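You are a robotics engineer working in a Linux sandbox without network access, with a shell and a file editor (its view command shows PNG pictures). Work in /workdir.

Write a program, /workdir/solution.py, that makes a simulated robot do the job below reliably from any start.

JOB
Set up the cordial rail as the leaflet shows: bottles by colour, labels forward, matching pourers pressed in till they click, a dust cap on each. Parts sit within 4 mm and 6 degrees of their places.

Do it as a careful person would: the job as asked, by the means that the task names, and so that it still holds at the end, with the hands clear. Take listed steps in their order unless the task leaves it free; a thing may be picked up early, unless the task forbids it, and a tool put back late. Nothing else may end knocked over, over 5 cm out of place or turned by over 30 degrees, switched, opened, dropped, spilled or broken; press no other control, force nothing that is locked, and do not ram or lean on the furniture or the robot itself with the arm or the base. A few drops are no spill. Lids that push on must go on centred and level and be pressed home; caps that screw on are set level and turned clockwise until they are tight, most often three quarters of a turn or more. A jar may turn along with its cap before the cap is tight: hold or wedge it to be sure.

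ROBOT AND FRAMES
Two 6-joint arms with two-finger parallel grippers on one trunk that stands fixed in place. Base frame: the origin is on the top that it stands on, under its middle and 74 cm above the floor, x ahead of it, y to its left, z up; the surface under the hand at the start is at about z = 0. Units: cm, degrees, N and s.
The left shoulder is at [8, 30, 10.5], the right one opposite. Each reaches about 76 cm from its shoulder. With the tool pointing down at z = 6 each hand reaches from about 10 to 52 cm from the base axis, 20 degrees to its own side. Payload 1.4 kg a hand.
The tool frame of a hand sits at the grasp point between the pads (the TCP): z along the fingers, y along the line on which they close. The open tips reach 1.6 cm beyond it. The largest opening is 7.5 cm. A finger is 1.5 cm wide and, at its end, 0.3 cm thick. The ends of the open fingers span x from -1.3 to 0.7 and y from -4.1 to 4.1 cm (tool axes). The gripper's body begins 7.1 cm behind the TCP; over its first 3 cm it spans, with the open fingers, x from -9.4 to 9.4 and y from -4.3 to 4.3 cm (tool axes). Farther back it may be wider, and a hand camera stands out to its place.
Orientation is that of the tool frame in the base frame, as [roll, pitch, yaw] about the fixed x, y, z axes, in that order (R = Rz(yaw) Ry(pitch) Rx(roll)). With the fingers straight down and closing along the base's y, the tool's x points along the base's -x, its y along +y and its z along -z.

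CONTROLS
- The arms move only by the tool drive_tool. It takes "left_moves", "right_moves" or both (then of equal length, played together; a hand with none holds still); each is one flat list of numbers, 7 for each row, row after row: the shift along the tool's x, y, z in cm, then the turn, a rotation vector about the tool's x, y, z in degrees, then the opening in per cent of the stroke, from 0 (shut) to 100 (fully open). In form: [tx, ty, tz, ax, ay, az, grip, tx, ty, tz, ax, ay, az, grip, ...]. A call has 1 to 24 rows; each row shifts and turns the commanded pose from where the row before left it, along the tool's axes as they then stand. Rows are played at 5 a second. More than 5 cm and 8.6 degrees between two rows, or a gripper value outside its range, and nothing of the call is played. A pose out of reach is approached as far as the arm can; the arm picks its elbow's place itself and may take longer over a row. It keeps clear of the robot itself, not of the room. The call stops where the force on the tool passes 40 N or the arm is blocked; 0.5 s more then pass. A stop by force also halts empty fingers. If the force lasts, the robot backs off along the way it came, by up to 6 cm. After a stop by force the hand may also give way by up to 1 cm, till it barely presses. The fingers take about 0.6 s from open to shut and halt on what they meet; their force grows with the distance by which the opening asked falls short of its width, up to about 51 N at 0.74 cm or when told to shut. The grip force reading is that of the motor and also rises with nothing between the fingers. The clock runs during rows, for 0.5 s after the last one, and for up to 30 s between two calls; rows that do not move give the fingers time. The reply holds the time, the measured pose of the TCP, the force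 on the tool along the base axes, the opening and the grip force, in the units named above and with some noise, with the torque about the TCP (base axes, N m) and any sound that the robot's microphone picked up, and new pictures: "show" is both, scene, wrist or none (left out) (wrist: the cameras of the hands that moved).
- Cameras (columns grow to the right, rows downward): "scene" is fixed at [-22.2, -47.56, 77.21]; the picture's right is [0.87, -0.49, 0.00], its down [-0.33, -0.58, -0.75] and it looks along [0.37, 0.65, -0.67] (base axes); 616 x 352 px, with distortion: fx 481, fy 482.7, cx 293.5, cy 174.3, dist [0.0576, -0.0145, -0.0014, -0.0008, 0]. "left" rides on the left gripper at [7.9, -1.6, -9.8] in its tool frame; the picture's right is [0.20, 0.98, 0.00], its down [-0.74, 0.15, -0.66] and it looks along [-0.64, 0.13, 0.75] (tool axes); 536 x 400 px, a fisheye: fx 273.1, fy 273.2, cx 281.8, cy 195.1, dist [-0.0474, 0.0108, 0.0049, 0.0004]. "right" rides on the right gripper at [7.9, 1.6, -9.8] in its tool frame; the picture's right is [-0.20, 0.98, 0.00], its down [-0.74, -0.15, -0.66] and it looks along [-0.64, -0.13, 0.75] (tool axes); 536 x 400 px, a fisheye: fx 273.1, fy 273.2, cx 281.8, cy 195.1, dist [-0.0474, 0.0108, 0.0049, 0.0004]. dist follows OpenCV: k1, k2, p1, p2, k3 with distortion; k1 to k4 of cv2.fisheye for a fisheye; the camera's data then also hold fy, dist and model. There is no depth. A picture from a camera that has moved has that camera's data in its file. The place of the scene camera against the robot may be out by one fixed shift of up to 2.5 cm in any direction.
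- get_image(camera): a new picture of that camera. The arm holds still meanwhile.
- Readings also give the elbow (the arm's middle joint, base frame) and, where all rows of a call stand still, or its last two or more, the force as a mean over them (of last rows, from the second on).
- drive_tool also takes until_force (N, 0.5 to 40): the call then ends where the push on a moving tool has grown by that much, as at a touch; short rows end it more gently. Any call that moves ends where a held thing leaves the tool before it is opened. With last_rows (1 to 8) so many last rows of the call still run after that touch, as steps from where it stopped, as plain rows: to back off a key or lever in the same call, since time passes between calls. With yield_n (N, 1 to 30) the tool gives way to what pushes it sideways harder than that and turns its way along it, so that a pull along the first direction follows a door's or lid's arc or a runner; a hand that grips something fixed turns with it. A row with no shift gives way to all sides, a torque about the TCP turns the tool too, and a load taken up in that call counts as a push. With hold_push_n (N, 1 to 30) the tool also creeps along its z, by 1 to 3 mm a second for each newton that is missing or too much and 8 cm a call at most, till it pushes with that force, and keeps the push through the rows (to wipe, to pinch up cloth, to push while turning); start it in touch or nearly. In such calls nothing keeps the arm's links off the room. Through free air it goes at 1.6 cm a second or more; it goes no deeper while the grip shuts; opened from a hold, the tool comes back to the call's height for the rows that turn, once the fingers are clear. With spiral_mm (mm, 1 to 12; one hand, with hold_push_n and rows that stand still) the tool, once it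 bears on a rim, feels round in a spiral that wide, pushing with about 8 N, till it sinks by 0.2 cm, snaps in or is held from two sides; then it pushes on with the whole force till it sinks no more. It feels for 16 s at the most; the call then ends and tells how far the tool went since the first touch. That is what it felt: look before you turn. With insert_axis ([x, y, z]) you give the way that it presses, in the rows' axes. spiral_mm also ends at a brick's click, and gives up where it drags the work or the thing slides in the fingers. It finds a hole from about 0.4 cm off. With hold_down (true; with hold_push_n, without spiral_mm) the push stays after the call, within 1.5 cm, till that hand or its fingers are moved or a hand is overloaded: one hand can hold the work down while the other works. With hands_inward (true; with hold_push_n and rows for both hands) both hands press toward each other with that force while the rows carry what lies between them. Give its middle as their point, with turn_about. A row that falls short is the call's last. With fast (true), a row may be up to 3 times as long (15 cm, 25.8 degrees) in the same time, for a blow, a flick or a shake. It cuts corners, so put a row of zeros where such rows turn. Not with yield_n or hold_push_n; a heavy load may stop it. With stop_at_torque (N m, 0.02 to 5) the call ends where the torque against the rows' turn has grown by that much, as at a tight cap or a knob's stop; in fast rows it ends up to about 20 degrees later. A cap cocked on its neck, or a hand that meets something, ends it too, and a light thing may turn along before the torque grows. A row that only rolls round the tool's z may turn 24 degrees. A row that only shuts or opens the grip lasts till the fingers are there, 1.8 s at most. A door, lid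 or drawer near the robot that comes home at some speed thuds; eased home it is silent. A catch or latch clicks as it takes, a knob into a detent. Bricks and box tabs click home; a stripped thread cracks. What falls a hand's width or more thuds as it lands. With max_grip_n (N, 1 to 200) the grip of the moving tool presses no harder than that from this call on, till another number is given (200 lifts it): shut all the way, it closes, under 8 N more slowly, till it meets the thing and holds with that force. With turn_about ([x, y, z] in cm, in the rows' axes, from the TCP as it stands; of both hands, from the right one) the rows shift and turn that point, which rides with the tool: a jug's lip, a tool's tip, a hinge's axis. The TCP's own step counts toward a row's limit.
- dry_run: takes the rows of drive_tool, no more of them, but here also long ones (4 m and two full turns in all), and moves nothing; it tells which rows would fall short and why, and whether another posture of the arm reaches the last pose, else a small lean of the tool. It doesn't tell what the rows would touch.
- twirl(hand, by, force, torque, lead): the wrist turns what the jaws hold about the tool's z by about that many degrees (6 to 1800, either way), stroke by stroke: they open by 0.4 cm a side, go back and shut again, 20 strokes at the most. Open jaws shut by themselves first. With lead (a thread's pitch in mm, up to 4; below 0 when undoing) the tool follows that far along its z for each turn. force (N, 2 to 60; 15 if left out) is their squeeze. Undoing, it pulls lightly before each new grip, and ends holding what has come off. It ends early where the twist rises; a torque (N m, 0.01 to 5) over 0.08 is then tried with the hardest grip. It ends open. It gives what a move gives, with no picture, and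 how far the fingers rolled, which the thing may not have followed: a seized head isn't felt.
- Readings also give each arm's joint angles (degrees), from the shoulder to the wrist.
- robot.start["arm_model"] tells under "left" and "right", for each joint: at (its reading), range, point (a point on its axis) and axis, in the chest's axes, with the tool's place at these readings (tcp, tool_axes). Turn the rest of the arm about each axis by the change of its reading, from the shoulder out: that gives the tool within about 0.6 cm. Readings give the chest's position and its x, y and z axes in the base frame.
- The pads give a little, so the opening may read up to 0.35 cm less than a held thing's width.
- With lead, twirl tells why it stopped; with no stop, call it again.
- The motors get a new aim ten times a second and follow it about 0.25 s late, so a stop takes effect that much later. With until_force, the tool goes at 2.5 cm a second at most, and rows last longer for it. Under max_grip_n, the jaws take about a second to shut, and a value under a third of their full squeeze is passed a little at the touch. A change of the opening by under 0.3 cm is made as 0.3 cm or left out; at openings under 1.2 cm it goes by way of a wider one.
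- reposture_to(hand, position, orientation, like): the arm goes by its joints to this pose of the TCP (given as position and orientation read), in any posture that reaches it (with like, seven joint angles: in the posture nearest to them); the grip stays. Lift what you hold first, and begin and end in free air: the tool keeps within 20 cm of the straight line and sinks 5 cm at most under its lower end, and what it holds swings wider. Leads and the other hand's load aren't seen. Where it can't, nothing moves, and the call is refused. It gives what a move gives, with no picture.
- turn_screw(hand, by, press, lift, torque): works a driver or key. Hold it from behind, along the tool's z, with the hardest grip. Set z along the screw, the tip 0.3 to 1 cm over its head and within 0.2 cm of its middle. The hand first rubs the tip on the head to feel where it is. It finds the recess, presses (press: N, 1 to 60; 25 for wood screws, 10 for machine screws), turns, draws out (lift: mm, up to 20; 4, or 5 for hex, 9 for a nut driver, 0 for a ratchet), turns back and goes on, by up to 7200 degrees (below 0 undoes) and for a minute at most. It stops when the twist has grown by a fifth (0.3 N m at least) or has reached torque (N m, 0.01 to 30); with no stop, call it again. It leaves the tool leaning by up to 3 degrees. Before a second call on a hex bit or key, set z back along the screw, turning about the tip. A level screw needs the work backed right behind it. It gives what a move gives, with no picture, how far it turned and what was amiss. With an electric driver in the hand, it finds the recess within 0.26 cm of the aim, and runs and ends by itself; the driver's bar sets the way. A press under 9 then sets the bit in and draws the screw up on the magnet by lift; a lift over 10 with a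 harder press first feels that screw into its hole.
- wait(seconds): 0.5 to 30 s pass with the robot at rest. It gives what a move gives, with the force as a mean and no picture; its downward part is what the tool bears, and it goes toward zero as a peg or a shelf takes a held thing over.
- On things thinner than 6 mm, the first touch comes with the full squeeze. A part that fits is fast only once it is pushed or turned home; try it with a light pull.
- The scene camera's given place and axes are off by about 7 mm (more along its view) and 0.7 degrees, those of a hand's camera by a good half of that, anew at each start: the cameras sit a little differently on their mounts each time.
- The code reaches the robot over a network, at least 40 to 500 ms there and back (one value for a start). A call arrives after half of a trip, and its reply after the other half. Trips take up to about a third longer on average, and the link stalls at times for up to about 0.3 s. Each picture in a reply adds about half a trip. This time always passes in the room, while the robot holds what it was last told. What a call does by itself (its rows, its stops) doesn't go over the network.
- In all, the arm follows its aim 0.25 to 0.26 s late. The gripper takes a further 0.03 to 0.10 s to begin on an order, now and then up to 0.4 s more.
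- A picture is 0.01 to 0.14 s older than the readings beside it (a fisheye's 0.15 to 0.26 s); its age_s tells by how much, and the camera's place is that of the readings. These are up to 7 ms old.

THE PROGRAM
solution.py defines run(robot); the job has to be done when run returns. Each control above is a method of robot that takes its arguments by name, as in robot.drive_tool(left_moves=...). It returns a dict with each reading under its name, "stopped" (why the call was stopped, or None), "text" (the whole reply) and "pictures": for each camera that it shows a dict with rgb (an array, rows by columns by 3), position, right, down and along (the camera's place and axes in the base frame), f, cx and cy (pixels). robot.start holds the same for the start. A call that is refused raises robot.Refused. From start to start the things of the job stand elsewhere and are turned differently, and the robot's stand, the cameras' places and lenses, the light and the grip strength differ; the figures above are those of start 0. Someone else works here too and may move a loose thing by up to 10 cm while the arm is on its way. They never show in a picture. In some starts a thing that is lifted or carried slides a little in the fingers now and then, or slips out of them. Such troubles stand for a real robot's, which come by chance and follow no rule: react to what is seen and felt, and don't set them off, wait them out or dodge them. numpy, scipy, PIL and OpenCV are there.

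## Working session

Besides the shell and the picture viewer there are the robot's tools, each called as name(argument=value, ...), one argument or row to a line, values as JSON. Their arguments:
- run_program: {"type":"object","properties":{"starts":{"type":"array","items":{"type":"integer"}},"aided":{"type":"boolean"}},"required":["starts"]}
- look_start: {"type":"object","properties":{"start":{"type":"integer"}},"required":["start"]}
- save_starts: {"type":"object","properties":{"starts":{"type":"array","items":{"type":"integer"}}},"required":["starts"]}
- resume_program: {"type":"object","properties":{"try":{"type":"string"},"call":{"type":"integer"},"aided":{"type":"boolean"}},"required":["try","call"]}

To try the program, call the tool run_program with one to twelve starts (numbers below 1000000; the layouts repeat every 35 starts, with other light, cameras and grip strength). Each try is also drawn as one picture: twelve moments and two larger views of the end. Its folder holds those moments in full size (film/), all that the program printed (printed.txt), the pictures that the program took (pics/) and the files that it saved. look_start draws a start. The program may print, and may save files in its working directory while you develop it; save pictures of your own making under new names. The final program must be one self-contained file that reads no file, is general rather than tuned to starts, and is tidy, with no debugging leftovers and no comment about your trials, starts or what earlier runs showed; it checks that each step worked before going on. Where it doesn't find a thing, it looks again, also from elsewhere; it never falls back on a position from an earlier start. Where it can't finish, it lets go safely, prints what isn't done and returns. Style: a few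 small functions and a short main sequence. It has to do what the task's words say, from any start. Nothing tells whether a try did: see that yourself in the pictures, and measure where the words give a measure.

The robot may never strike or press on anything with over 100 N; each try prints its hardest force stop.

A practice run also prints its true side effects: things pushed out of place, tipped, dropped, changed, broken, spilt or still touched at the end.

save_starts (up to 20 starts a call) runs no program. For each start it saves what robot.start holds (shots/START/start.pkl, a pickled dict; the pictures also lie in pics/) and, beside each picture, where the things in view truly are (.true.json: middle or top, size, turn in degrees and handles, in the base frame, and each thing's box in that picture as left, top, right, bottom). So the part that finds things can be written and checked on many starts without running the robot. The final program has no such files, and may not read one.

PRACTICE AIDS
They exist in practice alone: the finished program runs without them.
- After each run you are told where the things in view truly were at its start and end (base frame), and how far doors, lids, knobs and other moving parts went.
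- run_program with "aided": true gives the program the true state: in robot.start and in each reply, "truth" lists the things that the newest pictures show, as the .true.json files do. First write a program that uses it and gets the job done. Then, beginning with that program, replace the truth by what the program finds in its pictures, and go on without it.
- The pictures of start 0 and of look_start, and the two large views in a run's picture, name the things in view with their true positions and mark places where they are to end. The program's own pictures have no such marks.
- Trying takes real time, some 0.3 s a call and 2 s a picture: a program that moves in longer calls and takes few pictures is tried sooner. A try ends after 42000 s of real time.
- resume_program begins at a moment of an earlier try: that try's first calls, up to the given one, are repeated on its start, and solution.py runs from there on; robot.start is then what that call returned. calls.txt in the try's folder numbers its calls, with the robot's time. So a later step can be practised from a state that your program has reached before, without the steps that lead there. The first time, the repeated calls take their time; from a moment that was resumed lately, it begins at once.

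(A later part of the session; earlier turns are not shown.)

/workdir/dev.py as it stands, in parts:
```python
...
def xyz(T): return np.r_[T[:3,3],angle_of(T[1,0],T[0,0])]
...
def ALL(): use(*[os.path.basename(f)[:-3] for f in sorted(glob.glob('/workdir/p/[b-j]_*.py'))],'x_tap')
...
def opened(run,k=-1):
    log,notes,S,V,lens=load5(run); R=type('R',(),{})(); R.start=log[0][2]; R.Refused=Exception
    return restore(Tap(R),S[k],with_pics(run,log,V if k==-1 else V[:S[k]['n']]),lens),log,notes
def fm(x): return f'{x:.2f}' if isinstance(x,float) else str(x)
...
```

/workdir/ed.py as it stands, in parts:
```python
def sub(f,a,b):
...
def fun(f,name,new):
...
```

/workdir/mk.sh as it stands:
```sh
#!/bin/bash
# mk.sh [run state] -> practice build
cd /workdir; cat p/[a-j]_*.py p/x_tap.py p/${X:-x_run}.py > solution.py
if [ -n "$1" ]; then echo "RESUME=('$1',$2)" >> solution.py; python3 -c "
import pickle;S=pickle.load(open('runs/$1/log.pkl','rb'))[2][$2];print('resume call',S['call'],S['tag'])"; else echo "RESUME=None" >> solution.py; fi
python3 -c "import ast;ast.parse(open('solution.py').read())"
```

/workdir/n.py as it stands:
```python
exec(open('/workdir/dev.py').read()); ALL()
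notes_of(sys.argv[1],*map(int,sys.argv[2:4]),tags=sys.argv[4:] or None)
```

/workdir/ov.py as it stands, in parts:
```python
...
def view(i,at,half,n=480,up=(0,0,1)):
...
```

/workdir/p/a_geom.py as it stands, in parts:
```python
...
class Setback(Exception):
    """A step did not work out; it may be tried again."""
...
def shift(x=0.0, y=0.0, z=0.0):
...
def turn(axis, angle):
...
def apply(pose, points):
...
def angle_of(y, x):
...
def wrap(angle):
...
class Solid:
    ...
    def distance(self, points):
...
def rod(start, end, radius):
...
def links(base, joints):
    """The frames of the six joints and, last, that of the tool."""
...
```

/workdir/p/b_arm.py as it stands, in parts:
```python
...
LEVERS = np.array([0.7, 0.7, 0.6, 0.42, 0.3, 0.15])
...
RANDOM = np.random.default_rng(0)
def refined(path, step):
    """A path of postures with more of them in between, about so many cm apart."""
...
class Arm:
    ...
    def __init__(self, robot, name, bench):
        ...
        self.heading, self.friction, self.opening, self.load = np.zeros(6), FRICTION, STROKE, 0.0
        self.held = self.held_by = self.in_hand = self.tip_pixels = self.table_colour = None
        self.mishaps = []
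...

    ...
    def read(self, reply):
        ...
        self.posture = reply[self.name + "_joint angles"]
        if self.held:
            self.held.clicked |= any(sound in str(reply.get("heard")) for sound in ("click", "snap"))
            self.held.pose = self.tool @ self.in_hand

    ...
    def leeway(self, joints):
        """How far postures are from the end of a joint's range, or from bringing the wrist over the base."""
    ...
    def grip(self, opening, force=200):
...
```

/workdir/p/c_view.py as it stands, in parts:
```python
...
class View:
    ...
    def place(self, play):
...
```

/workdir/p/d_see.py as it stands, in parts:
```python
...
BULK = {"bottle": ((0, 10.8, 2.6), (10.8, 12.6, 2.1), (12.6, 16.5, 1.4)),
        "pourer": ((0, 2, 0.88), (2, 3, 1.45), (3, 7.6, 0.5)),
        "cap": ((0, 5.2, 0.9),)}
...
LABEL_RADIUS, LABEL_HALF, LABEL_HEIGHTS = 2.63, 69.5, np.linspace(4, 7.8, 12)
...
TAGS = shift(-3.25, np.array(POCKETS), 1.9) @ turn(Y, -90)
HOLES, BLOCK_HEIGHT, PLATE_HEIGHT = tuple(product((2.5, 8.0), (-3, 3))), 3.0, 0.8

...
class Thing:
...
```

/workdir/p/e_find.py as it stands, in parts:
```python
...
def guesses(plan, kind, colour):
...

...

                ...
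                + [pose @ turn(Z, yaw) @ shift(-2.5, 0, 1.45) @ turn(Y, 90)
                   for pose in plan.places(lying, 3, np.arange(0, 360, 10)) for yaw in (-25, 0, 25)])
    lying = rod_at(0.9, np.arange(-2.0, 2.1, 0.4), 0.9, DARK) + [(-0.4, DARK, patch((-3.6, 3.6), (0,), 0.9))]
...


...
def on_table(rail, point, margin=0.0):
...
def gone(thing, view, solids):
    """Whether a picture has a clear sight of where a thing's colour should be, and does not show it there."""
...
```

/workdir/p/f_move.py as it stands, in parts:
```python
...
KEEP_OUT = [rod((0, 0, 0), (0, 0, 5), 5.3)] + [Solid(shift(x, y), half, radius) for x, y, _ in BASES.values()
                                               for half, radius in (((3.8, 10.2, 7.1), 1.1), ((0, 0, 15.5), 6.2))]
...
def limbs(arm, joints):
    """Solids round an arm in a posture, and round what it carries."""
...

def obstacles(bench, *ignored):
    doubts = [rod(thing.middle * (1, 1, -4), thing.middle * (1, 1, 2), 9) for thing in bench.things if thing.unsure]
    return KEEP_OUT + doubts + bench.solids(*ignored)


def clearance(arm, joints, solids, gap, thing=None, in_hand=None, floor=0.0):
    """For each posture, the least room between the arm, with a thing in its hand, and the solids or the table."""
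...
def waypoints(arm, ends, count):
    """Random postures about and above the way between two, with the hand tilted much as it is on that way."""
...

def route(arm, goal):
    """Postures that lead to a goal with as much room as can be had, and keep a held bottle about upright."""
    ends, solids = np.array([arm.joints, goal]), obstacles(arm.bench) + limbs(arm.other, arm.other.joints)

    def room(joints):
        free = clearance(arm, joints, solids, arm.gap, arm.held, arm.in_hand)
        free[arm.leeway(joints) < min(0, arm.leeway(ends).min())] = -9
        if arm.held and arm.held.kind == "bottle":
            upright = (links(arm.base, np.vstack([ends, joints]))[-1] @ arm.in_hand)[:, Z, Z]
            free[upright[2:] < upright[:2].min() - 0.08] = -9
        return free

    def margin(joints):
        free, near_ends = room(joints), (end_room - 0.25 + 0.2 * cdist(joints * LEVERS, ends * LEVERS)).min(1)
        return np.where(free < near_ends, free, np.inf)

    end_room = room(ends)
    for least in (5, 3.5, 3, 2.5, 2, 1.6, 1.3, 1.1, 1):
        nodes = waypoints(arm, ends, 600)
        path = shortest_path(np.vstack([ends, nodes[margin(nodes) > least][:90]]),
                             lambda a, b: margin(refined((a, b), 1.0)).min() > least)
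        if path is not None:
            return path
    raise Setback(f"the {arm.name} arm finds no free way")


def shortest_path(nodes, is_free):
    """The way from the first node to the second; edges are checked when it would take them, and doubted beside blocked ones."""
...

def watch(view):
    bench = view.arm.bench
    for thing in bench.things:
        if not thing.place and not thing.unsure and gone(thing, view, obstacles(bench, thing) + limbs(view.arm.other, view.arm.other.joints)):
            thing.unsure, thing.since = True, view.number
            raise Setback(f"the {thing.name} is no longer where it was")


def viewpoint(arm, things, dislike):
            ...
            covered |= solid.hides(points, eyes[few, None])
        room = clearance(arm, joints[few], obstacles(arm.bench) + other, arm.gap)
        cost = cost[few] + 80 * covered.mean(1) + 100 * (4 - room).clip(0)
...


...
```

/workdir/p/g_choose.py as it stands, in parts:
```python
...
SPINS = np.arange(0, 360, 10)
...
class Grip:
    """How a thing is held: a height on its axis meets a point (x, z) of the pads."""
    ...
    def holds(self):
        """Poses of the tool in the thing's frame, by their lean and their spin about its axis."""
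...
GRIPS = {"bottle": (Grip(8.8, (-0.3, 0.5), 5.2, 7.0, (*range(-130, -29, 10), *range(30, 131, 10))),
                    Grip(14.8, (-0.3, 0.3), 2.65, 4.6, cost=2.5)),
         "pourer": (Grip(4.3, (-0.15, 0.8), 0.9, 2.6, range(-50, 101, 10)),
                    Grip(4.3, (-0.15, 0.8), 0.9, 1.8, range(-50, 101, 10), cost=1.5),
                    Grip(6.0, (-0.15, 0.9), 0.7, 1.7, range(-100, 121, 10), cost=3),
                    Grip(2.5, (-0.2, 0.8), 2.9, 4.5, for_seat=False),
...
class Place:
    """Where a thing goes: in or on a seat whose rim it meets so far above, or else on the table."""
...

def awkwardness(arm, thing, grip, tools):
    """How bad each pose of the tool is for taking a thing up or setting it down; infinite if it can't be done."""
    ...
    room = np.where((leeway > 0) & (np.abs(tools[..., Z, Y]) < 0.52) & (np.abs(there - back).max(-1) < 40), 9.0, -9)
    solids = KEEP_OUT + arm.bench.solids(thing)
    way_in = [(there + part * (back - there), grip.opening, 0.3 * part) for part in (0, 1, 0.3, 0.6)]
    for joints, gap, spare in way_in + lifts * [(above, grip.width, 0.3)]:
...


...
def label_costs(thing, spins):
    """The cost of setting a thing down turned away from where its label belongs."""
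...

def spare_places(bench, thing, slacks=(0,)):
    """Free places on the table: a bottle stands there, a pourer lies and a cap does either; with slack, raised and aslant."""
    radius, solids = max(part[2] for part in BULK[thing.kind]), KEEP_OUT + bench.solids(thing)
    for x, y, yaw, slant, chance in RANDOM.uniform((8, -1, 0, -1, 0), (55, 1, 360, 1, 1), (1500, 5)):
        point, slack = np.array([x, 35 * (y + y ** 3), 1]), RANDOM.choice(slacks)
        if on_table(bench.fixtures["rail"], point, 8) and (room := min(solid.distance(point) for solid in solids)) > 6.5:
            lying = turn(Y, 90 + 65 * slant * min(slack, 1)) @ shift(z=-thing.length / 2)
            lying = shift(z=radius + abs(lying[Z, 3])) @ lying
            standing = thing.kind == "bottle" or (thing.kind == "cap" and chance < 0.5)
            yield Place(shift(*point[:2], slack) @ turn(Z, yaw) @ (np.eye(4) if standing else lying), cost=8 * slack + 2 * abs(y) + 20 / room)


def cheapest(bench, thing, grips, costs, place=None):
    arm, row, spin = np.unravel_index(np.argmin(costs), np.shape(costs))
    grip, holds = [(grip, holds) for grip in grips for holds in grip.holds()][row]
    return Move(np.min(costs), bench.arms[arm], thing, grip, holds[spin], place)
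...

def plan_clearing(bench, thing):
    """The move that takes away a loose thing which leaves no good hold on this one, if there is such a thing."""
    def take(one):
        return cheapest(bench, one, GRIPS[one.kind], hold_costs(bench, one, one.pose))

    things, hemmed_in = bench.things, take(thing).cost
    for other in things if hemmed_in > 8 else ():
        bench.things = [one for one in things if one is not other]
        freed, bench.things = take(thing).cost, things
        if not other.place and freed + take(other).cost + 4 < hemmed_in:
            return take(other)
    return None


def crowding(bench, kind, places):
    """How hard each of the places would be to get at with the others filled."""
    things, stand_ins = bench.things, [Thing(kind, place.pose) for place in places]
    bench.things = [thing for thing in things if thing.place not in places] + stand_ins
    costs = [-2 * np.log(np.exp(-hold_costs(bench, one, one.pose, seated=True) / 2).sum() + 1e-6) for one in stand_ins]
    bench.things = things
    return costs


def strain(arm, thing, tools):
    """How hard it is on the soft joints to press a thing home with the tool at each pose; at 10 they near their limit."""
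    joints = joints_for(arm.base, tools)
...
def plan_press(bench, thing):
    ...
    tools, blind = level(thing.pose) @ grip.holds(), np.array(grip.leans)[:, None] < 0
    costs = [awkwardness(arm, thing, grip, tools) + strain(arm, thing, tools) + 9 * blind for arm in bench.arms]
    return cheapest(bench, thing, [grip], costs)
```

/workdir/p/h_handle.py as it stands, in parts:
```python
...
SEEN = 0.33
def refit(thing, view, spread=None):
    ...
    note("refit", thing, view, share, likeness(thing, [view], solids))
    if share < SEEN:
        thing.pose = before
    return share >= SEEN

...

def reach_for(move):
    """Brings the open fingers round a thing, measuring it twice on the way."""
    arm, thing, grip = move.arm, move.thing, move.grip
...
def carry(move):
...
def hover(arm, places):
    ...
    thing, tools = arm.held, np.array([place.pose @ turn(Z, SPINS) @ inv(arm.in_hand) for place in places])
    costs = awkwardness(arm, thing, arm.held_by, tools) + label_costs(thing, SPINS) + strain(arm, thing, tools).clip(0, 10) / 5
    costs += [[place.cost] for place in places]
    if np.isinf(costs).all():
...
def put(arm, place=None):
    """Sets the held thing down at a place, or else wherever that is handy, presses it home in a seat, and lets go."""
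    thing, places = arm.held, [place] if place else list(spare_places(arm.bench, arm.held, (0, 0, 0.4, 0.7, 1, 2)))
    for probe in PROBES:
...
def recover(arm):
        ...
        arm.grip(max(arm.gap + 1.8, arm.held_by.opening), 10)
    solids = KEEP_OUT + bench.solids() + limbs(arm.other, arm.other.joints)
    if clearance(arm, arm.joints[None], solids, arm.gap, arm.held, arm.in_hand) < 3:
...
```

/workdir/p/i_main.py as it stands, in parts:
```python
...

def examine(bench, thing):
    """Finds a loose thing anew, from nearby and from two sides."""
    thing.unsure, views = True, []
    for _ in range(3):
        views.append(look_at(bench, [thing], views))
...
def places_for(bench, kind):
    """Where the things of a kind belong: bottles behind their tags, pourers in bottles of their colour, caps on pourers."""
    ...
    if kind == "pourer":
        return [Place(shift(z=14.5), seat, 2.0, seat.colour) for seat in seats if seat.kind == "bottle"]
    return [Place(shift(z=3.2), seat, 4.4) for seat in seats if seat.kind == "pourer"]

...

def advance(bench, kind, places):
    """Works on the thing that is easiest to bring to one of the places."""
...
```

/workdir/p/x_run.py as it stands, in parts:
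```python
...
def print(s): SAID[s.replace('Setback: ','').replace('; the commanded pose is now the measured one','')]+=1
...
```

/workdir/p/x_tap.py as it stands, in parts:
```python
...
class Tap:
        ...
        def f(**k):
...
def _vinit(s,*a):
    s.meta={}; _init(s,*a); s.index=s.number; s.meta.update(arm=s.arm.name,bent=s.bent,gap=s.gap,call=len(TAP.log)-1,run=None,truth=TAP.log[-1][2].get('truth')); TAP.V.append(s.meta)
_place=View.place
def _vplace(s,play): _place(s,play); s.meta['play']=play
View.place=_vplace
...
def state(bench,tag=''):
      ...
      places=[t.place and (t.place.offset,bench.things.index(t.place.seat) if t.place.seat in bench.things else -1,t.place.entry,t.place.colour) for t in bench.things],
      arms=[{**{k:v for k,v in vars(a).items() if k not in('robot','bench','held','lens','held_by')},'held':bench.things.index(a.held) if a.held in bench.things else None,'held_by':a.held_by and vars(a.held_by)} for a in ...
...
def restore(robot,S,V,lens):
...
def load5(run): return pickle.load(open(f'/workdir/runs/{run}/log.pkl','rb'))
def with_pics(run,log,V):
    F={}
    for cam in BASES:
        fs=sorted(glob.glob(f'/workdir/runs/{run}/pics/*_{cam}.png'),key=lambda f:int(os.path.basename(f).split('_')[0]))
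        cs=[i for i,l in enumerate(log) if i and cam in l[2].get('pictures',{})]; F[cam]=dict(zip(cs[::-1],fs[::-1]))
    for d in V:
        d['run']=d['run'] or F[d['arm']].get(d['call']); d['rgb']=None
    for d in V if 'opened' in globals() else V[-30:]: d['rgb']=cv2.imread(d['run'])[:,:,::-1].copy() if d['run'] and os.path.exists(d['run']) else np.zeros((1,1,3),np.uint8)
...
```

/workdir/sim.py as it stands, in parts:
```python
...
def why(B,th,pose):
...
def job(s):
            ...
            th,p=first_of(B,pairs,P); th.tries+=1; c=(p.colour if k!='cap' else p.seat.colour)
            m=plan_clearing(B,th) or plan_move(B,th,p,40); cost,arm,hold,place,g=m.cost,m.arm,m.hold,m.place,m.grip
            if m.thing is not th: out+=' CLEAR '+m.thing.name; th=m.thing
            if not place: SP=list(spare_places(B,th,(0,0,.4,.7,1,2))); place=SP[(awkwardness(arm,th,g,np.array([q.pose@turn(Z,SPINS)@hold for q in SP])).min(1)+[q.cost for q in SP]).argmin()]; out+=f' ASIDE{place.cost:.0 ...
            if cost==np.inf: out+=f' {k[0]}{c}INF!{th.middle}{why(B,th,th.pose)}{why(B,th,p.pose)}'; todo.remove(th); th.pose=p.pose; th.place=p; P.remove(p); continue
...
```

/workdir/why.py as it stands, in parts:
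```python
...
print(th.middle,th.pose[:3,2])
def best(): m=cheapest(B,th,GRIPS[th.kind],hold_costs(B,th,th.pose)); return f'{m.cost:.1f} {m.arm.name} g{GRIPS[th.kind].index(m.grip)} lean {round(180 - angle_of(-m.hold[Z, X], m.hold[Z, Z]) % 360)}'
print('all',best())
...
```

View /workdir/tmp/m.png

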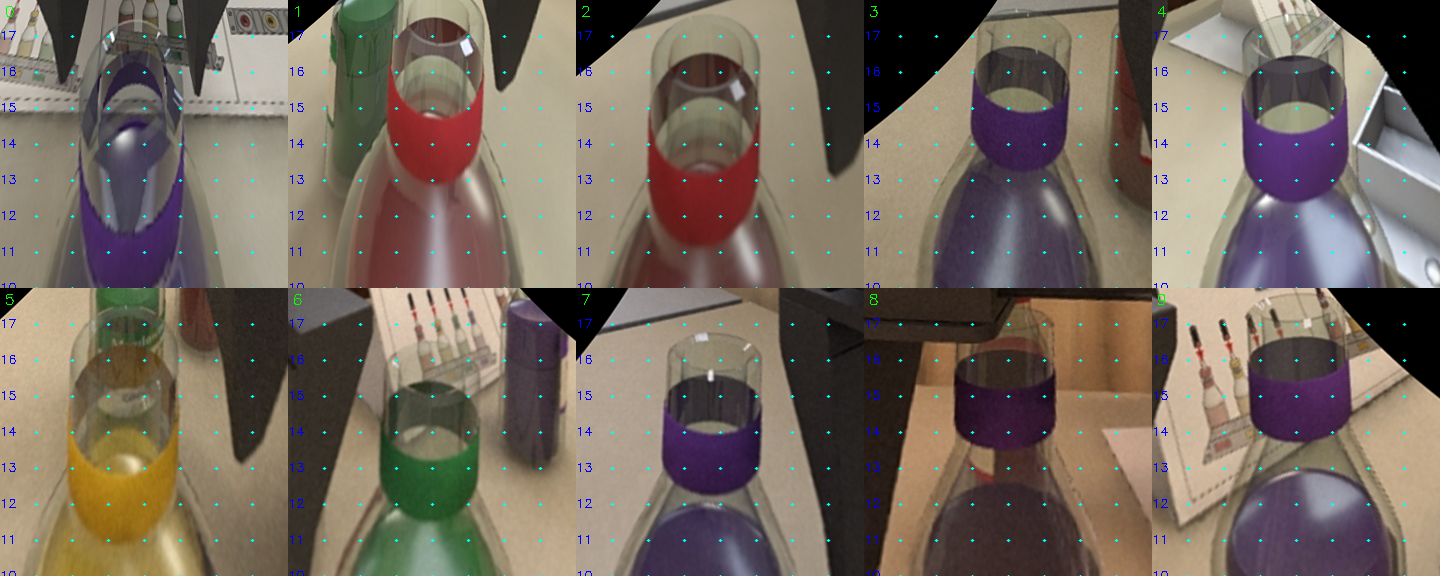

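```bash
cd /workdir && export OMP_NUM_THREADS=1; cat rel.py | head -30; cat > /tmp/a.py <<'E'
exec(open('dev.py').read()); ALL()
log,notes,S,V,_=load5('028_start10')
print([xyz(d['pose']) for d in S[0]['fix']])
for c,tag,d,vi,a in notes:
    if d and d['kind']=='rail' and tag=='refit' and c<420: print(c,V[vi]['arm'],apply(d['pose'],(0,12.75,0))[0],xyz(d['pose'])[3].round(1),*map(fm,a),end=' | ')
E
python3 /tmp/a.py; echo; python3 n.py 028_start10 0 420 move inspect | cut -c1-160
```

```text
# accuracy of held-vs-seat at each measure
exec(open('/workdir/dev.py').read()); ALL()
R={}
for run in sys.argv[1:]:
    B,log,notes=opened(run); seat=None
    for c,tag,d,vi,a in notes:
        if tag=='seat': seat=(c,mkthing(d),vi)
        if tag=='held' and seat and seat[0]==c:
            th=mkthing(d); T=true_things(B.views[vi].truth+B.views[vi-1].truth)
            try:
                u,e,an=versus(th,T); es=versus(seat[1],T)[1] if th.kind!='bottle' else 0*e
            except ValueError: continue
            lab=wrap(angle_of(th.pose[Y,X],th.pose[X,X])+90-u.t['yaw'])*(th.kind=='bottle')
            R.setdefault(th.kind,[]).append((norm((e-es)[:2]),(e-es)[2],*a[0],abs(lab)))
            if (norm((e-es)[:2])>.45 and th.kind!='bottle') or abs(lab)>5: print(run,c,vi,th.name,e-es,a[0],round(lab),'tilt',u.t['tilt'])
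for k,v in R.items(): print(k,len(v),'side/z/shares/label: median',np.median(v,0),'p90',np.percentile(v,90,0),'p10',np.percentile(v,10,0))
[array([ 36.78, -24.07,  -0.46,   0.31]), array([ 34.62, -55.03,  -0.2 ,   0.66]), array([ 51.55, -18.12,  -0.46,   0.31])]
122 left [ 36.21 -11.33  -0.54] 0.6 0.27 0.002253775 | 126 left [ 36.27 -11.27  -0.4 ] 0.6 0.27 0.00072120805 | 137 left [ 36.28 -11.23  -0.38] 0.5 0.24 0.0025210085 | 149 left [ 36.24 -11.22  -0.46] 0.5 0.24 0.0018915802 | 153 left [ 36.24 -11.23  -0.43] 0.5 0.24 0.0025836218 | 165 left [ 36.25 -11.24  -0.43] 0.4 0.23 0.0018207284 | 177 left [ 36.23 -11.17  -0.41] 0.5 0.24 0.00022537752 | 180 left [ 36.2  -11.22  -0.31] 0.5 0.25 0.0048681544 | 191 left [ 36.12 -11.25  -0.07] 0.3 0.21 0.0005536332 | 203 left [ 36.25 -11.17  -0.23] 0.6 0.28 0.0076151392 | 207 left [ 36.25 -11.11  -0.21] 0.5 0.24 0.0047152196 | 220 left [ 36.09 -11.31  -0.14] 0.4 0.22 0.0006695361 | 232 left [ 36.24 -11.19  -0.26] 0.4 0.28 0.0058367536 | 234 left [ 36.25 -11.21  -0.27] 0.4 0.28 0.0049247607 | 246 left [ 36.79 -11.55   0.07] -1.0 0.19 0.0 | 258 left [ 36.2  -11.23  -0.23] 0.4 0.23 0.0045284783 | 263 left [ 36.31 -11.29  -0.25] 0.4 0.22 9.337069e-05 | 274 left [ 36.12 -11.38  -0.07] 0.3 0.25 0.0 | 344 right [ 36.5  -11.44  -0.27] -0.2 0.53 0.0023238927 | 348 right [ 36.4  -11.52  -0.27] 0.2 0.61 0.03771836 | 362 right [ 36.38 -11.52  -0.2 ] 0.4 0.66 0.26488414 | 
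82 move red bottle 1.11 left 0 30 True
309 move green bottle 1.71 right 0 30 True
376 inspect green bottle v107 0.76 [ 0.17 -0.02  1.03] -90.64 | true [36.1, -29.4, 8.8] t0 y-91 err [ 0.58  0.82 -0.25] tilt 0.7
385 move purple bottle 2.57 right 0 30 True
```

```bash
cd /workdir && cp -r p p_ctx7
python3 - <<'E'
exec(open('ed.py').read())
# 1 route: real and soft obstacles apart
sub('f_move','''def obstacles(bench, *ignored):
    doubts = [rod(thing.middle * (1, 1, -4), thing.middle * (1, 1, 2), 9) for thing in bench.things if thing.unsure]
    return KEEP_OUT + doubts + bench.solids(*ignored)
''','''def unsure_zones(bench):
    return [rod(thing.middle * (1, 1, -4), thing.middle * (1, 1, 2), 9) for thing in bench.things if thing.unsure]


def obstacles(bench, *ignored):
    return KEEP_OUT + bench.solids(*ignored)
''')
fun('f_move','route','''
def route(arm, goal):
    """Postures that lead to a goal with as much room as can be had, and keep a held bottle about upright."""
    ends, groups = np.array([arm.joints, goal]), (arm.bench.solids(), KEEP_OUT, unsure_zones(arm.bench), limbs(arm.other, arm.other.joints))

    def rooms(joints):
        return np.array([clearance(arm, joints, solids, arm.gap, arm.held, arm.in_hand) for solids in groups if solids])

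    def margin(joints):
        free, near_ends = rooms(joints), (end_rooms[:, None] - 0.25 + 0.2 * cdist(joints * LEVERS, ends * LEVERS)).min(-1)
        allowed = arm.leeway(joints) >= min(0, arm.leeway(ends).min())
        if arm.held and arm.held.kind == "bottle":
            upright = (links(arm.base, np.vstack([ends, joints]))[-1] @ arm.in_hand)[:, Z, Z]
            allowed &= upright[2:] > upright[:2].min() - 0.08
        return np.where(allowed, np.where(free < near_ends, free, np.inf).min(0), -9)

    end_rooms = rooms(ends)
    for least in (5, 3.5, 3, 2.5, 2, 1.6, 1.3, 1.1, 1):
        nodes = waypoints(arm, ends, 600)
        path = shortest_path(np.vstack([ends, nodes[margin(nodes) > least][:90]]),
                             lambda a, b: margin(refined((a, b), 1.0)).min() > least)
        if path is not None:
            return path
    raise Setback(f"the {arm.name} arm finds no free way")
''')
fun('f_move','watch','''
def watch(view):
    bench, other = view.arm.bench, limbs(view.arm.other, view.arm.other.joints)
    for thing in bench.things:
        if not thing.place and not thing.unsure and gone(thing, view, obstacles(bench, thing) + unsure_zones(bench) + other):
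            thing.unsure, thing.since = True, view.number
            raise Setback(f"the {thing.name} is no longer where it was")
''')
sub('f_move','obstacles(arm.bench) + other, arm.gap)','obstacles(arm.bench) + unsure_zones(arm.bench) + other, arm.gap)')
# 2 clicks
sub('b_arm','self.held = self.held_by =','self.handled = self.held = self.held_by =')
sub('b_arm','''        if self.held:
            self.held.clicked |= any(sound in str(reply.get("heard")) for sound in ("click", "snap"))
''','''        if self.handled:
            self.handled.clicked |= any(sound in str(reply.get("heard")) for sound in ("click", "snap"))
        if self.held:
''')
sub('h_handle','''    reach_for(move)
    arm.grip(0''','''    arm.handled = thing
    reach_for(move)
    arm.grip(0''')
# 3 neck
sub('g_choose','Grip(14.8, (-0.3, 0.3), 2.65','Grip(15.3, (-0.3, 0.6), 2.65')
# 4 rail
sub('h_handle','''    if share < SEEN:
        thing.pose = before
    return share >= SEEN''','''    if share < (SEEN / 2 if thing.kind == "rail" else SEEN):
        thing.pose = before
    return thing.pose is not before''')
# 5 guesses
sub('e_find','for yaw in (-25, 0, 25)]','for yaw in (-25, 0, 25, 90, 155, 180, 205, 270)]')
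# 6 solids as a parameter
sub('g_choose','def awkwardness(arm, thing, grip, tools):','def awkwardness(arm, thing, grip, tools, solids):')
sub('g_choose','''    solids = KEEP_OUT + arm.bench.solids(thing)
    way_in''','''    way_in''')
fun('g_choose','hold_costs','''
def hold_costs(bench, thing, pose, solids, seated=False):
    """The cost of holding a thing at a pose, by arm, by grip and lean, and by spin."""
    def costs(arm, grip):
        tools, leans = pose @ grip.holds(), np.array(grip.leans)[:, None]
        cost = awkwardness(arm, thing, grip, tools, solids) + ((np.abs(leans) - 30) / 80) ** 2 + grip.cost / 2
        if thing.kind == "bottle":
            cost += ((np.abs(leans) - 30) / 46) ** 2 + (grip.height - 8.8) * norm(pose[:2, Z]) ** 2
        if seated:
            cost += np.where(grip.for_seat & (0 <= leans) & (leans <= 110), strain(arm, thing, tools).clip(0, 10) / 5, np.inf)
        return cost

    return np.array([np.vstack([costs(arm, grip) for grip in GRIPS[thing.kind]]) for arm in bench.arms])
''')
fun('g_choose','spare_places','''
def spare_places(bench, thing, slacks=(0,)):
    """Free places on the table: a pourer lies there, a cap or a fallen bottle may; with slack, raised and aslant."""
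    radius, solids = max(part[2] for part in BULK[thing.kind]), obstacles(bench, thing)
    may_lie = {"bottle": 0.5 * (not thing.upright), "pourer": 1, "cap": 0.5}[thing.kind]
    for x, y, yaw, slant, chance in RANDOM.uniform((8, -1, 0, -1, 0), (55, 1, 360, 1, 1), (1500, 5)):
        point, slack = np.array([x, 35 * (y + y ** 3), 1]), RANDOM.choice(slacks)
        if on_table(bench.fixtures["rail"], point, 8) and (room := min(solid.distance(point) for solid in solids)) > 6.5:
            pose, cost = shift(*point[:2], slack) @ turn(Z, yaw), 8 * slack + 2 * abs(y) + 20 / room
            lying = turn(Y, 90 + 65 * slant * min(slack, 1)) @ shift(z=-thing.length / 2)
            if chance > may_lie:
                yield Place(pose, cost=cost)
            elif room > thing.length / 2 + 2:
                yield Place(pose @ shift(z=radius + abs(lying[Z, 3])) @ lying, cost=cost + 15 * (thing.kind == "bottle"))
''')
fun('g_choose','plan_move','''
def plan_take(bench, thing, solids):
    return cheapest(bench, thing, GRIPS[thing.kind], hold_costs(bench, thing, thing.pose, solids))


def plan_move(bench, thing, place, detours=False):
    """The next move of a thing: to its place, or to a spare one where it can be taken anew."""
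    solids = obstacles(bench, thing)
    take, give = hold_costs(bench, thing, thing.pose, solids), hold_costs(bench, thing, place.pose, solids, seated=True)
    label_unseen = (thing.kind == "bottle") * (np.abs(np.abs(wrap(SPINS + 180)) - LABEL_HALF) > 45)
    onward = label_unseen + (give[..., None, :] + label_costs(thing, SPINS - SPINS[:, None])).min(-1)
    best = cheapest(bench, thing, GRIPS[thing.kind], take + onward, place)
    if not detours or not best.cost > take.min() + give.min() + 5:
        return best
    for count, spare in enumerate(spare_places(bench, thing)):
        if count > (30 if best.cost < 25 else 90):
            break
        rest = hold_costs(bench, thing, spare.pose, solids)
        detour = cheapest(bench, thing, GRIPS[thing.kind], take + rest + (rest + onward).min() + 4 + 3 * thing.moves, spare)
        best = min(best, detour, key=lambda move: move.cost)
    return best if best.cost < np.inf else plan_take(bench, thing, solids)
''')
fun('g_choose','plan_clearing','''
def plan_clearing(bench, thing):
    """The move that takes away a loose thing which leaves no good hold on this one, if there is such a thing."""
    hemmed_in = plan_take(bench, thing, obstacles(bench, thing)).cost
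    for other in bench.things if hemmed_in > 8 else ():
        if not other.place:
            move = plan_take(bench, other, obstacles(bench, other))
            if move.cost + plan_take(bench, thing, obstacles(bench, thing, other)).cost + 4 < hemmed_in:
                return move
    return None


def boxed_in(bench, places):
    """A pourer or cap that would be hard to get at once bottles stand in these places, if there is one."""
    small = [thing for thing in bench.things if thing.kind != "bottle" and not thing.place]
    solids = obstacles(bench, *(thing for thing in bench.things if not thing.place))
    later = solids + [solid for place in places for kind, z in (("bottle", 0), ("pourer", PLUG_HEIGHT))
                      for solid in Thing(kind, place.pose @ shift(z=z)).solids()]
    for thing in small:
        if thing.tries < 3 and plan_take(bench, thing, later).cost > max(8, plan_take(bench, thing, solids).cost + 4):
            return thing
    return None
''')
fun('g_choose','crowding','''
def crowding(bench, kind, places):
    """How hard each of the places would be to get at with the others filled."""
    def cost(one):
        others = [solid for other in stand_ins if other is not one for solid in other.solids()]
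        return -2 * np.log(np.exp(-hold_costs(bench, one, one.pose, solids + others, seated=True) / 2).sum() + 1e-6)

    solids = obstacles(bench, *(thing for thing in bench.things if thing.place in places))
    stand_ins = [Thing(kind, place.pose) for place in places]
    return [cost(one) for one in stand_ins]
''')
sub('g_choose','''    costs = [awkwardness(arm, thing, grip, tools) + strain''','''    costs = [awkwardness(arm, thing, grip, tools, obstacles(bench, thing)) + strain''')
sub('h_handle','''    costs = awkwardness(arm, thing, arm.held_by, tools) + label_costs(thing, SPINS) + strain(arm, thing, tools).clip(0, 10) / 5
    costs += [[place.cost] for place in places]''','''    costs = awkwardness(arm, thing, arm.held_by, tools, obstacles(arm.bench)) + strain(arm, thing, tools).clip(0, 10) / 5
    costs += label_costs(thing, SPINS) + [[place.cost] for place in places]''')
sub('h_handle','solids = KEEP_OUT + bench.solids() + limbs','solids = obstacles(bench) + limbs')
sub('h_handle','(0, 0, 0.4, 0.7, 1, 2)','(0, 0, 0, 0.4, 0.7, 1, 2, 3)')
sub('d_see','HOLES, BLOCK_HEIGHT,','PLUG_HEIGHT, CAP_HEIGHT = 14.5, 3.2\nHOLES, BLOCK_HEIGHT,')
sub('i_main','shift(z=14.5)','shift(z=PLUG_HEIGHT)'); sub('i_main','shift(z=3.2)','shift(z=CAP_HEIGHT)')
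sub('i_main','''            examine(bench, thing)
    pairs = (''','''            examine(bench, thing)
    if kind == "bottle" and (thing := boxed_in(bench, places)):
        return bring_out(bench, thing)
    pairs = (''')
sub('i_main','''def advance(bench''','''def bring_out(bench, thing):
    """Moves a thing to a free part of the table, where it waits for its turn."""
    thing.tries += 1
    examine(bench, thing)
    move = plan_clearing(bench, thing) or plan_take(bench, thing, obstacles(bench, thing))
    note("move", move.thing, None, move.cost, move.arm.name, GRIPS[move.thing.kind].index(move.grip), round(180 - angle_of(-move.hold[Z, X], move.hold[Z, Z]) % 360), "out")
    carry(move)


def advance(bench''')
# 8 frames
sub('x_tap',"run=None,truth=TAP.log[-1][2].get('truth')); TAP.V.append(s.meta)","""run=None,truth=TAP.log[-1][2].get('truth')); TAP.V.append(s.meta)
    b=cv2.imencode('.jpg',s.rgb,[cv2.IMWRITE_JPEG_QUALITY,93,cv2.IMWRITE_JPEG_SAMPLING_FACTOR,cv2.IMWRITE_JPEG_SAMPLING_FACTOR_444])[1].tobytes(); n=f'frames{s.number//300}.bin'
    with open(n,'ab') as f: s.meta['jpg']=(n,f.tell(),len(b)); f.write(b)""")
fun('x_tap','with_pics','''
def with_pics(run,log,V):
    for d in V: d['run']=d['run'] or run; d['rgb']=np.zeros((1,1,3),np.uint8)
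    for d in V if 'opened' in globals() else V[-30:]:
        if 'jpg' in d and os.path.exists(n:=f"/workdir/runs/{d['run']}/{d['jpg'][0]}"): d['rgb']=cv2.imdecode(np.fromfile(n,np.uint8,d['jpg'][2],offset=d['jpg'][1]),1)
    return V
''')
E
grep -n "obstacles(\|KEEP_OUT" p/[f-i]*.py | cut -c1-150 | head -30; cat sim.py
```

```text
p/f_move.py:8:KEEP_OUT = [rod((0, 0, 0), (0, 0, 5), 5.3)] + [Solid(shift(x, y), half, radius) for x, y, _ in BASES.values()
p/f_move.py:40:def obstacles(bench, *ignored):
p/f_move.py:41:    return KEEP_OUT + bench.solids(*ignored)
p/f_move.py:71:    ends, groups = np.array([arm.joints, goal]), (arm.bench.solids(), KEEP_OUT, unsure_zones(arm.bench), limbs(arm.other, arm.other.joi
p/f_move.py:162:        if not thing.place and not thing.unsure and gone(thing, view, obstacles(bench, thing) + unsure_zones(bench) + other):
p/f_move.py:184:        room = clearance(arm, joints[few], obstacles(arm.bench) + unsure_zones(arm.bench) + other, arm.gap)
p/g_choose.py:108:    radius, solids = max(part[2] for part in BULK[thing.kind]), obstacles(bench, thing)
p/g_choose.py:133:    solids = obstacles(bench, thing)
p/g_choose.py:151:    hemmed_in = plan_take(bench, thing, obstacles(bench, thing)).cost
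p/g_choose.py:154:            move = plan_take(bench, other, obstacles(bench, other))
p/g_choose.py:155:            if move.cost + plan_take(bench, thing, obstacles(bench, thing, other)).cost + 4 < hemmed_in:
p/g_choose.py:163:    solids = obstacles(bench, *(thing for thing in bench.things if not thing.place))
p/g_choose.py:178:    solids = obstacles(bench, *(thing for thing in bench.things if thing.place in places))
p/g_choose.py:193:    costs = [awkwardness(arm, thing, grip, tools, obstacles(bench, thing)) + strain(arm, thing, tools) + 9 * blind for arm in bench.
p/h_handle.py:130:    costs = awkwardness(arm, thing, arm.held_by, tools, obstacles(arm.bench)) + strain(arm, thing, tools).clip(0, 10) / 5
p/h_handle.py:210:    solids = obstacles(bench) + limbs(arm.other, arm.other.joints)
p/i_main.py:147:    move = plan_clearing(bench, thing) or plan_take(bench, thing, obstacles(bench, thing))
exec(open('/workdir/dev.py').read()); ALL()
from lay import things as truth0
def bench_of(s):
    log,notes,S,V,lens=load5('017_start2'); R=type('R',(),{})(); R.start=log[0][2]; R.Refused=Exception
    B=restore(Tap(R),S[0],[],lens); T=truth0(s); rail=None
    for f in sorted(glob.glob('runs/*/log.pkl'))[::-1]:
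        r=f.split('/')[1]
        if int(r[:3])>=17 and int(r.split('start')[1])%35==s:
            l=load5(r)
            if l[2][0]['tag']=='stock' and l[2][0]['call']: 
                rail=mkthing(l[2][0]['fix'][0]); T+=[t for t in truth(l[0][:l[2][0]['call']]) if not any(u['name']==t['name'] and norm(np.subtract(u['centre'],t['centre']))<1 for u in T)]; break
    L=[t for t in T if t['name']=='leaflet']; H=[t for t in T if t['name']=='pourer holder'][0]
    if not L: return None
    L=L[0]; yaw=-45 if s in(3,5,9,11,14,15,16,21,26) else 0
    rail=rail or Thing('rail',shift(*L['centre'][:2])@turn(Z,yaw)@shift(-24,3),tags=(0,1,2,3))
    B.fixtures={'rail':rail,'holder':Thing('holder',shift(*H['centre'][:2])@turn(Z,H['yaw']+90)),'leaflet':Thing('leaflet',shift(*L['centre'][:2])@turn(Z,L['yaw']+90)@shift(-9.65))}
    B.things=true_things(T)
    for a in B.arms: a.set_errors(np.zeros(15)); a.motors=mirrored(a,PARKED)
    B.s=s; return B
def go(arm,tool):
    for o in arm.bench.arms:
        if o is not arm: o.motors=mirrored(o,PARKED)
    q=arm.solve(tool)
    try: n=len(route(arm,q))
    except Setback: n='X'; pickle.dump((arm.name,arm.motors,q,arm.gap,arm.in_hand,arm.held and arm.bench.things.index(arm.held),[t.pose for t in arm.bench.things]),open(f'tmp/route{arm.bench.s}.pkl','wb'))
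    arm.motors=q-sag(q); return str(n)
def lean(h): return round(180-angle_of(h[Z,X]*-1,h[Z,Z])%360)

def why(B,th,pose):
    out=[]
    for arm in B.arms:
        g=GRIPS[th.kind][1]; T=pose@g.holds(); J=[joints_for(arm.base,t) for t in (T,T@BACK,LIFTS[th.kind]@T)]; ok=(np.min([arm.leeway(j) for j in J],0)>2)&(abs(T[...,2,1])<.52)
        if not ok.any(): out.append('unreach'); continue
        S=[('table',[]),('keep',KEEP_OUT),('robot',robot_solids())]+[(t.name,t.solids()) for t in [*B.fixtures.values(),*B.things] if t is not th]
        R=np.array([[clearance(arm,j[ok],s,g.opening)-sp for j,sp in zip(J,(0,.4,.4))] for _,s in S]); b=R.min((0,1)).argmax(); i,k=np.unravel_index(R[:,:,b].argmin(),R.shape[:2])
        out.append(f'{S[i][0]}@{k}:{R[i,k,b]:.1f}')
    return '('+','.join(out)+')'

def travel(arm,q,looks=()):
    if not arm.other.held: arm.other.motors=mirrored(arm.other,PARKED)
    if ROUTES:
        try: route(arm,q)
        except Setback: print(' NOROUTE',end='')
    arm.motors=q-sag(q)
def look(arm): return type('V',(),dict(eye=(arm.tool@arm.mount)[:3,3],arm=arm))
ROUTES=int(os.environ.get('R',0)); LOOK=int(os.environ.get('L',0))
def geo(th,v): e=apply(inv(level(th.pose)@shift(z=th.length/2)),v.eye)[0]; return f'{v.arm.name[0]}{norm(e):.0f}/{angle_of(e[1],e[0]):.0f}/{np.degrees(np.arcsin(unit(e)[2])):.0f}'
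def job(s):
    B=bench_of(s); t0=time.time(); out=f'{s}: '
    if not B: return
    for a in B.arms: a.mishaps=[]
    for k in BULK:
        P=places_for(B,k); todo=[t for t in B.things if t.kind==k]
        for _ in range(12):
            pairs=[(t,p) for t in todo for p in P if t.colour==p.colour]
            if not pairs: break
            th,p=first_of(B,pairs,P); th.tries+=1; c=(p.colour if k!='cap' else p.seat.colour)
            m=plan_clearing(B,th) or plan_move(B,th,p,40); cost,arm,hold,place,g=m.cost,m.arm,m.hold,m.place,m.grip
            if m.thing is not th: out+=' CLEAR '+m.thing.name; th=m.thing
            if not place: SP=list(spare_places(B,th,(0,0,.4,.7,1,2))); place=SP[(awkwardness(arm,th,g,np.array([q.pose@turn(Z,SPINS)@hold for q in SP])).min(1)+[q.cost for q in SP]).argmin()]; out+=f' ASIDE{place.cost:.0f}'
            if cost==np.inf: out+=f' {k[0]}{c}INF!{th.middle}{why(B,th,th.pose)}{why(B,th,p.pose)}'; todo.remove(th); th.pose=p.pose; th.place=p; P.remove(p); continue
            w=why(B,th,th.pose) if hold_costs(B,th,th.pose).min()>6 else ''
            arm.gap=g.opening; travel(arm,arm.solve(th.pose@hold@BACK)); th.moves+=1
            q=arm.solve(LIFTS[th.kind]@th.pose@hold); arm.motors=q-sag(q); arm.held,arm.in_hand,arm.gap=th,inv(hold),g.width
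            sp=SPINS[(awkwardness(arm,th,g,place.pose@turn(Z,SPINS)@hold)+label_costs(th,SPINS)).argmin()]; th.pose=LIFTS[k]@place.pose@turn(Z,sp)
            travel(arm,arm.solve(th.pose@hold))
            if LOOK and place.seat: own=look(arm); out+=f' [{k[0]} {geo(th,own)} {geo(th,look_at(B,[replace(th,pose=inv(LIFTS[k])@th.pose),th],[own]))}]'
            th.pose=inv(LIFTS[k])@th.pose; arm.held=None; arm.gap=g.opening; q=arm.solve(th.pose@hold@BACK); arm.motors=q-sag(q)
            if not place.seat and not th.upright: th.pose=pointing(th.middle*(1,1,0)+UP*(1.45 if th.kind=='pourer' else .9),th.pose[:3,2]*(1,1,0))@shift(z=-th.length/2)
            done=place is p and (k!='bottle' or sp==0)
            if cost>8 or place is not p: out+=f" {k[0]}{c}{arm.name[0].upper()}{lean(hold)}{chr(39)*GRIPS[th.kind].index(g)}:{cost:.0f}"+w+('' if done else '>' if place is not p else '~')
            if done: todo.remove(th); th.place=p; P.remove(p)
            if done and LOOK and k=='cap':
                V=[]
                for _ in range(2): V.append(look_at(B,stack_of(B,th.base),V)); out+=' i'+geo(th.base,V[-1])
        if todo: out+=f' LEFT{len(todo)}'
    print(out,f'[{time.time()-t0:.0f}s]',flush=True)
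if __name__=='__main__':
  for s in map(int,sys.argv[1:]): job(s)
```

```bash
cd /workdir && export OMP_NUM_THREADS=1; sed -i 's/turn(Z,SPINS)@hold for q in SP\]))/turn(Z,SPINS)@hold for q in SP]),obstacles(B,th))/; s/hold_costs(B,th,th.pose)/hold_costs(B,th,th.pose,obstacles(B,th))/; s/place.pose@turn(Z,SPINS)@hold)+/place.pose@turn(Z,SPINS)@hold,obstacles(B,th))+/' sim.py; cat > /tmp/a.py <<'E'
exec(open('dev.py').read()); ALL()
for run in sorted(sum((glob.glob(f'runs/{p}_start*') for p in ('026','028')),[])):
    run=run[5:]; log,notes,S,V,lens=load5(run); R=type('R',(),{})(); R.start=log[0][2]; R.Refused=Exception
    B=restore(Tap(R),S[0],[],lens); t0=time.time(); P=places_for(B,'bottle'); t=boxed_in(B,P); dt=time.time()-t0
    solids = obstacles(B, *(thing for thing in B.things if not thing.place))
    later = solids + [solid for place in P for kind, z in (("bottle", 0), ("pourer", PLUG_HEIGHT)) for solid in Thing(kind, place.pose @ shift(z=z)).solids()]
    print(run,t and t.name,f'{dt:.1f}s',[(th.name,round(plan_take(B,th,solids).cost,1),round(c,1)) for th in B.things if th.kind!='bottle' and (c:=plan_take(B,th,later).cost)>5])
E
python3 /tmp/a.py | sed 's/np.float64//g'; time R=1 python3 sim.py 0 13
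```

```text
026_start1 None 2.8s [('yellow pourer', (inf), (inf))]
026_start13 yellow pourer 0.3s [('yellow pourer', (4.4), (inf))]
026_start2 None 2.1s [('yellow pourer', (4.1), (5.0))]
026_start21 None 2.5s [('green pourer', (inf), (inf))]
026_start3 None 3.4s []
026_start34 None 3.0s [('purple pourer', (13.0), (13.0))]
026_start5 None 2.7s [('red pourer', (8.2), (8.2)), ('cap', (6.5), (6.5))]
026_start8 yellow pourer 0.5s [('yellow pourer', (3.4), (inf))]
026_start9 None 3.1s []
028_start0 None 3.6s []
028_start10 None 1.8s [('purple pourer', (6.0), (6.0))]
028_start11 None 3.9s []
028_start12 red pourer 0.2s [('red pourer', (4.9), (9.8))]
028_start3 None 4.0s [('red pourer', (5.9), (5.9))]
028_start33 None 2.3s []
028_start4 None 2.5s []
028_start6 None 2.9s [('red pourer', (2.9), (6.3))]
028_start7 yellow pourer 0.4s [('yellow pourer', (5.9), (inf))]
0:  b0L30':10~ b0L30':15~ b3L50:8> b0L30':17~ c0L40:10 ASIDE2 c1R20:2> c1R60':23> [97s]
13:  b2R70:9~ p3R-60''':13> p1R90''':532(unreach,holder@0:-0.2)> p0R-60''':15> [91s]
real	3m8.949s
user	3m8.648s
sys	0m0.126s
```

```bash
cd /workdir && export OMP_NUM_THREADS=1; python3 - <<'E'
exec(open('ed.py').read())
sub('g_choose','plan_take(bench, thing, later).cost > max(8,','plan_take(bench, thing, later).cost >= max(8,')
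fun('i_main','bring_out','''
def bring_out(bench, thing, places):
    """Moves a thing to a free part of the table, where it waits for its turn, if a closer look bears out the need."""
    thing.tries += 1
    examine(bench, thing)
    if boxed_in(bench, places) is thing:
        move = plan_clearing(bench, thing) or plan_take(bench, thing, obstacles(bench, thing))
        note("move", move.thing, None, move.cost, move.arm.name, GRIPS[move.thing.kind].index(move.grip), round(180 - angle_of(-move.hold[Z, X], move.hold[Z, Z]) % 360), "out")
        carry(move)
''')
sub('i_main','return bring_out(bench, thing)','return bring_out(bench, thing, places)')
sub('x_tap',"('robot','bench','held','lens','held_by')","('robot','bench','held','lens','held_by','handled')")
E
./mk.sh; cat > /tmp/a.py <<'E'
import cProfile,pstats,sys
sys.argv=['x']; import os; os.environ['R']='1'
exec(open('sim.py').read().replace("if __name__","if 0 and __name__"))
cProfile.run('job(4)','/tmp/prof'); pstats.Stats('/tmp/prof').sort_stats('cumtime').print_stats(14)
E
python3 /tmp/a.py | cut -c1-140 | tail -24
```

```text
Sun Jan  3 20:40:20 2027    /tmp/prof

         30175589 function calls (30173672 primitive calls) in 91.019 seconds

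   Ordered by: cumulative time
   List reduced from 411 to 14 due to restriction <14>

   ncalls  tottime  percall  cumtime  percall filename:lineno(function)
        1    0.000    0.000   91.021   91.021 {built-in method builtins.exec}
        1    0.000    0.000   91.021   91.021 <string>:1(<module>)
        1    0.024    0.024   91.021   91.021 <string>:48(job)
    17834    7.651    0.000   82.222    0.005 p/f_move.py:44(clearance)
      370    0.013    0.000   73.880    0.200 p/g_choose.py:87(hold_costs)
     2514    0.133    0.000   73.853    0.029 p/g_choose.py:89(costs)
     2530    0.596    0.000   72.135    0.029 p/g_choose.py:70(awkwardness)
       73    0.023    0.000   58.643    0.803 p/g_choose.py:131(plan_move)
  2737860   57.205    0.000   57.451    0.000 p/a_geom.py:91(distance)
       16    0.001    0.000   35.979    2.249 p/i_main.py:137(first_of)
2526/2469    0.016    0.000   26.283    0.011 {built-in method builtins.min}
       57    0.002    0.000   26.039    0.457 p/i_main.py:140(<lambda>)
       32    0.001    0.000   15.900    0.497 <string>:39(travel)
       32    0.002    0.000   15.848    0.495 p/f_move.py:69(route)
```

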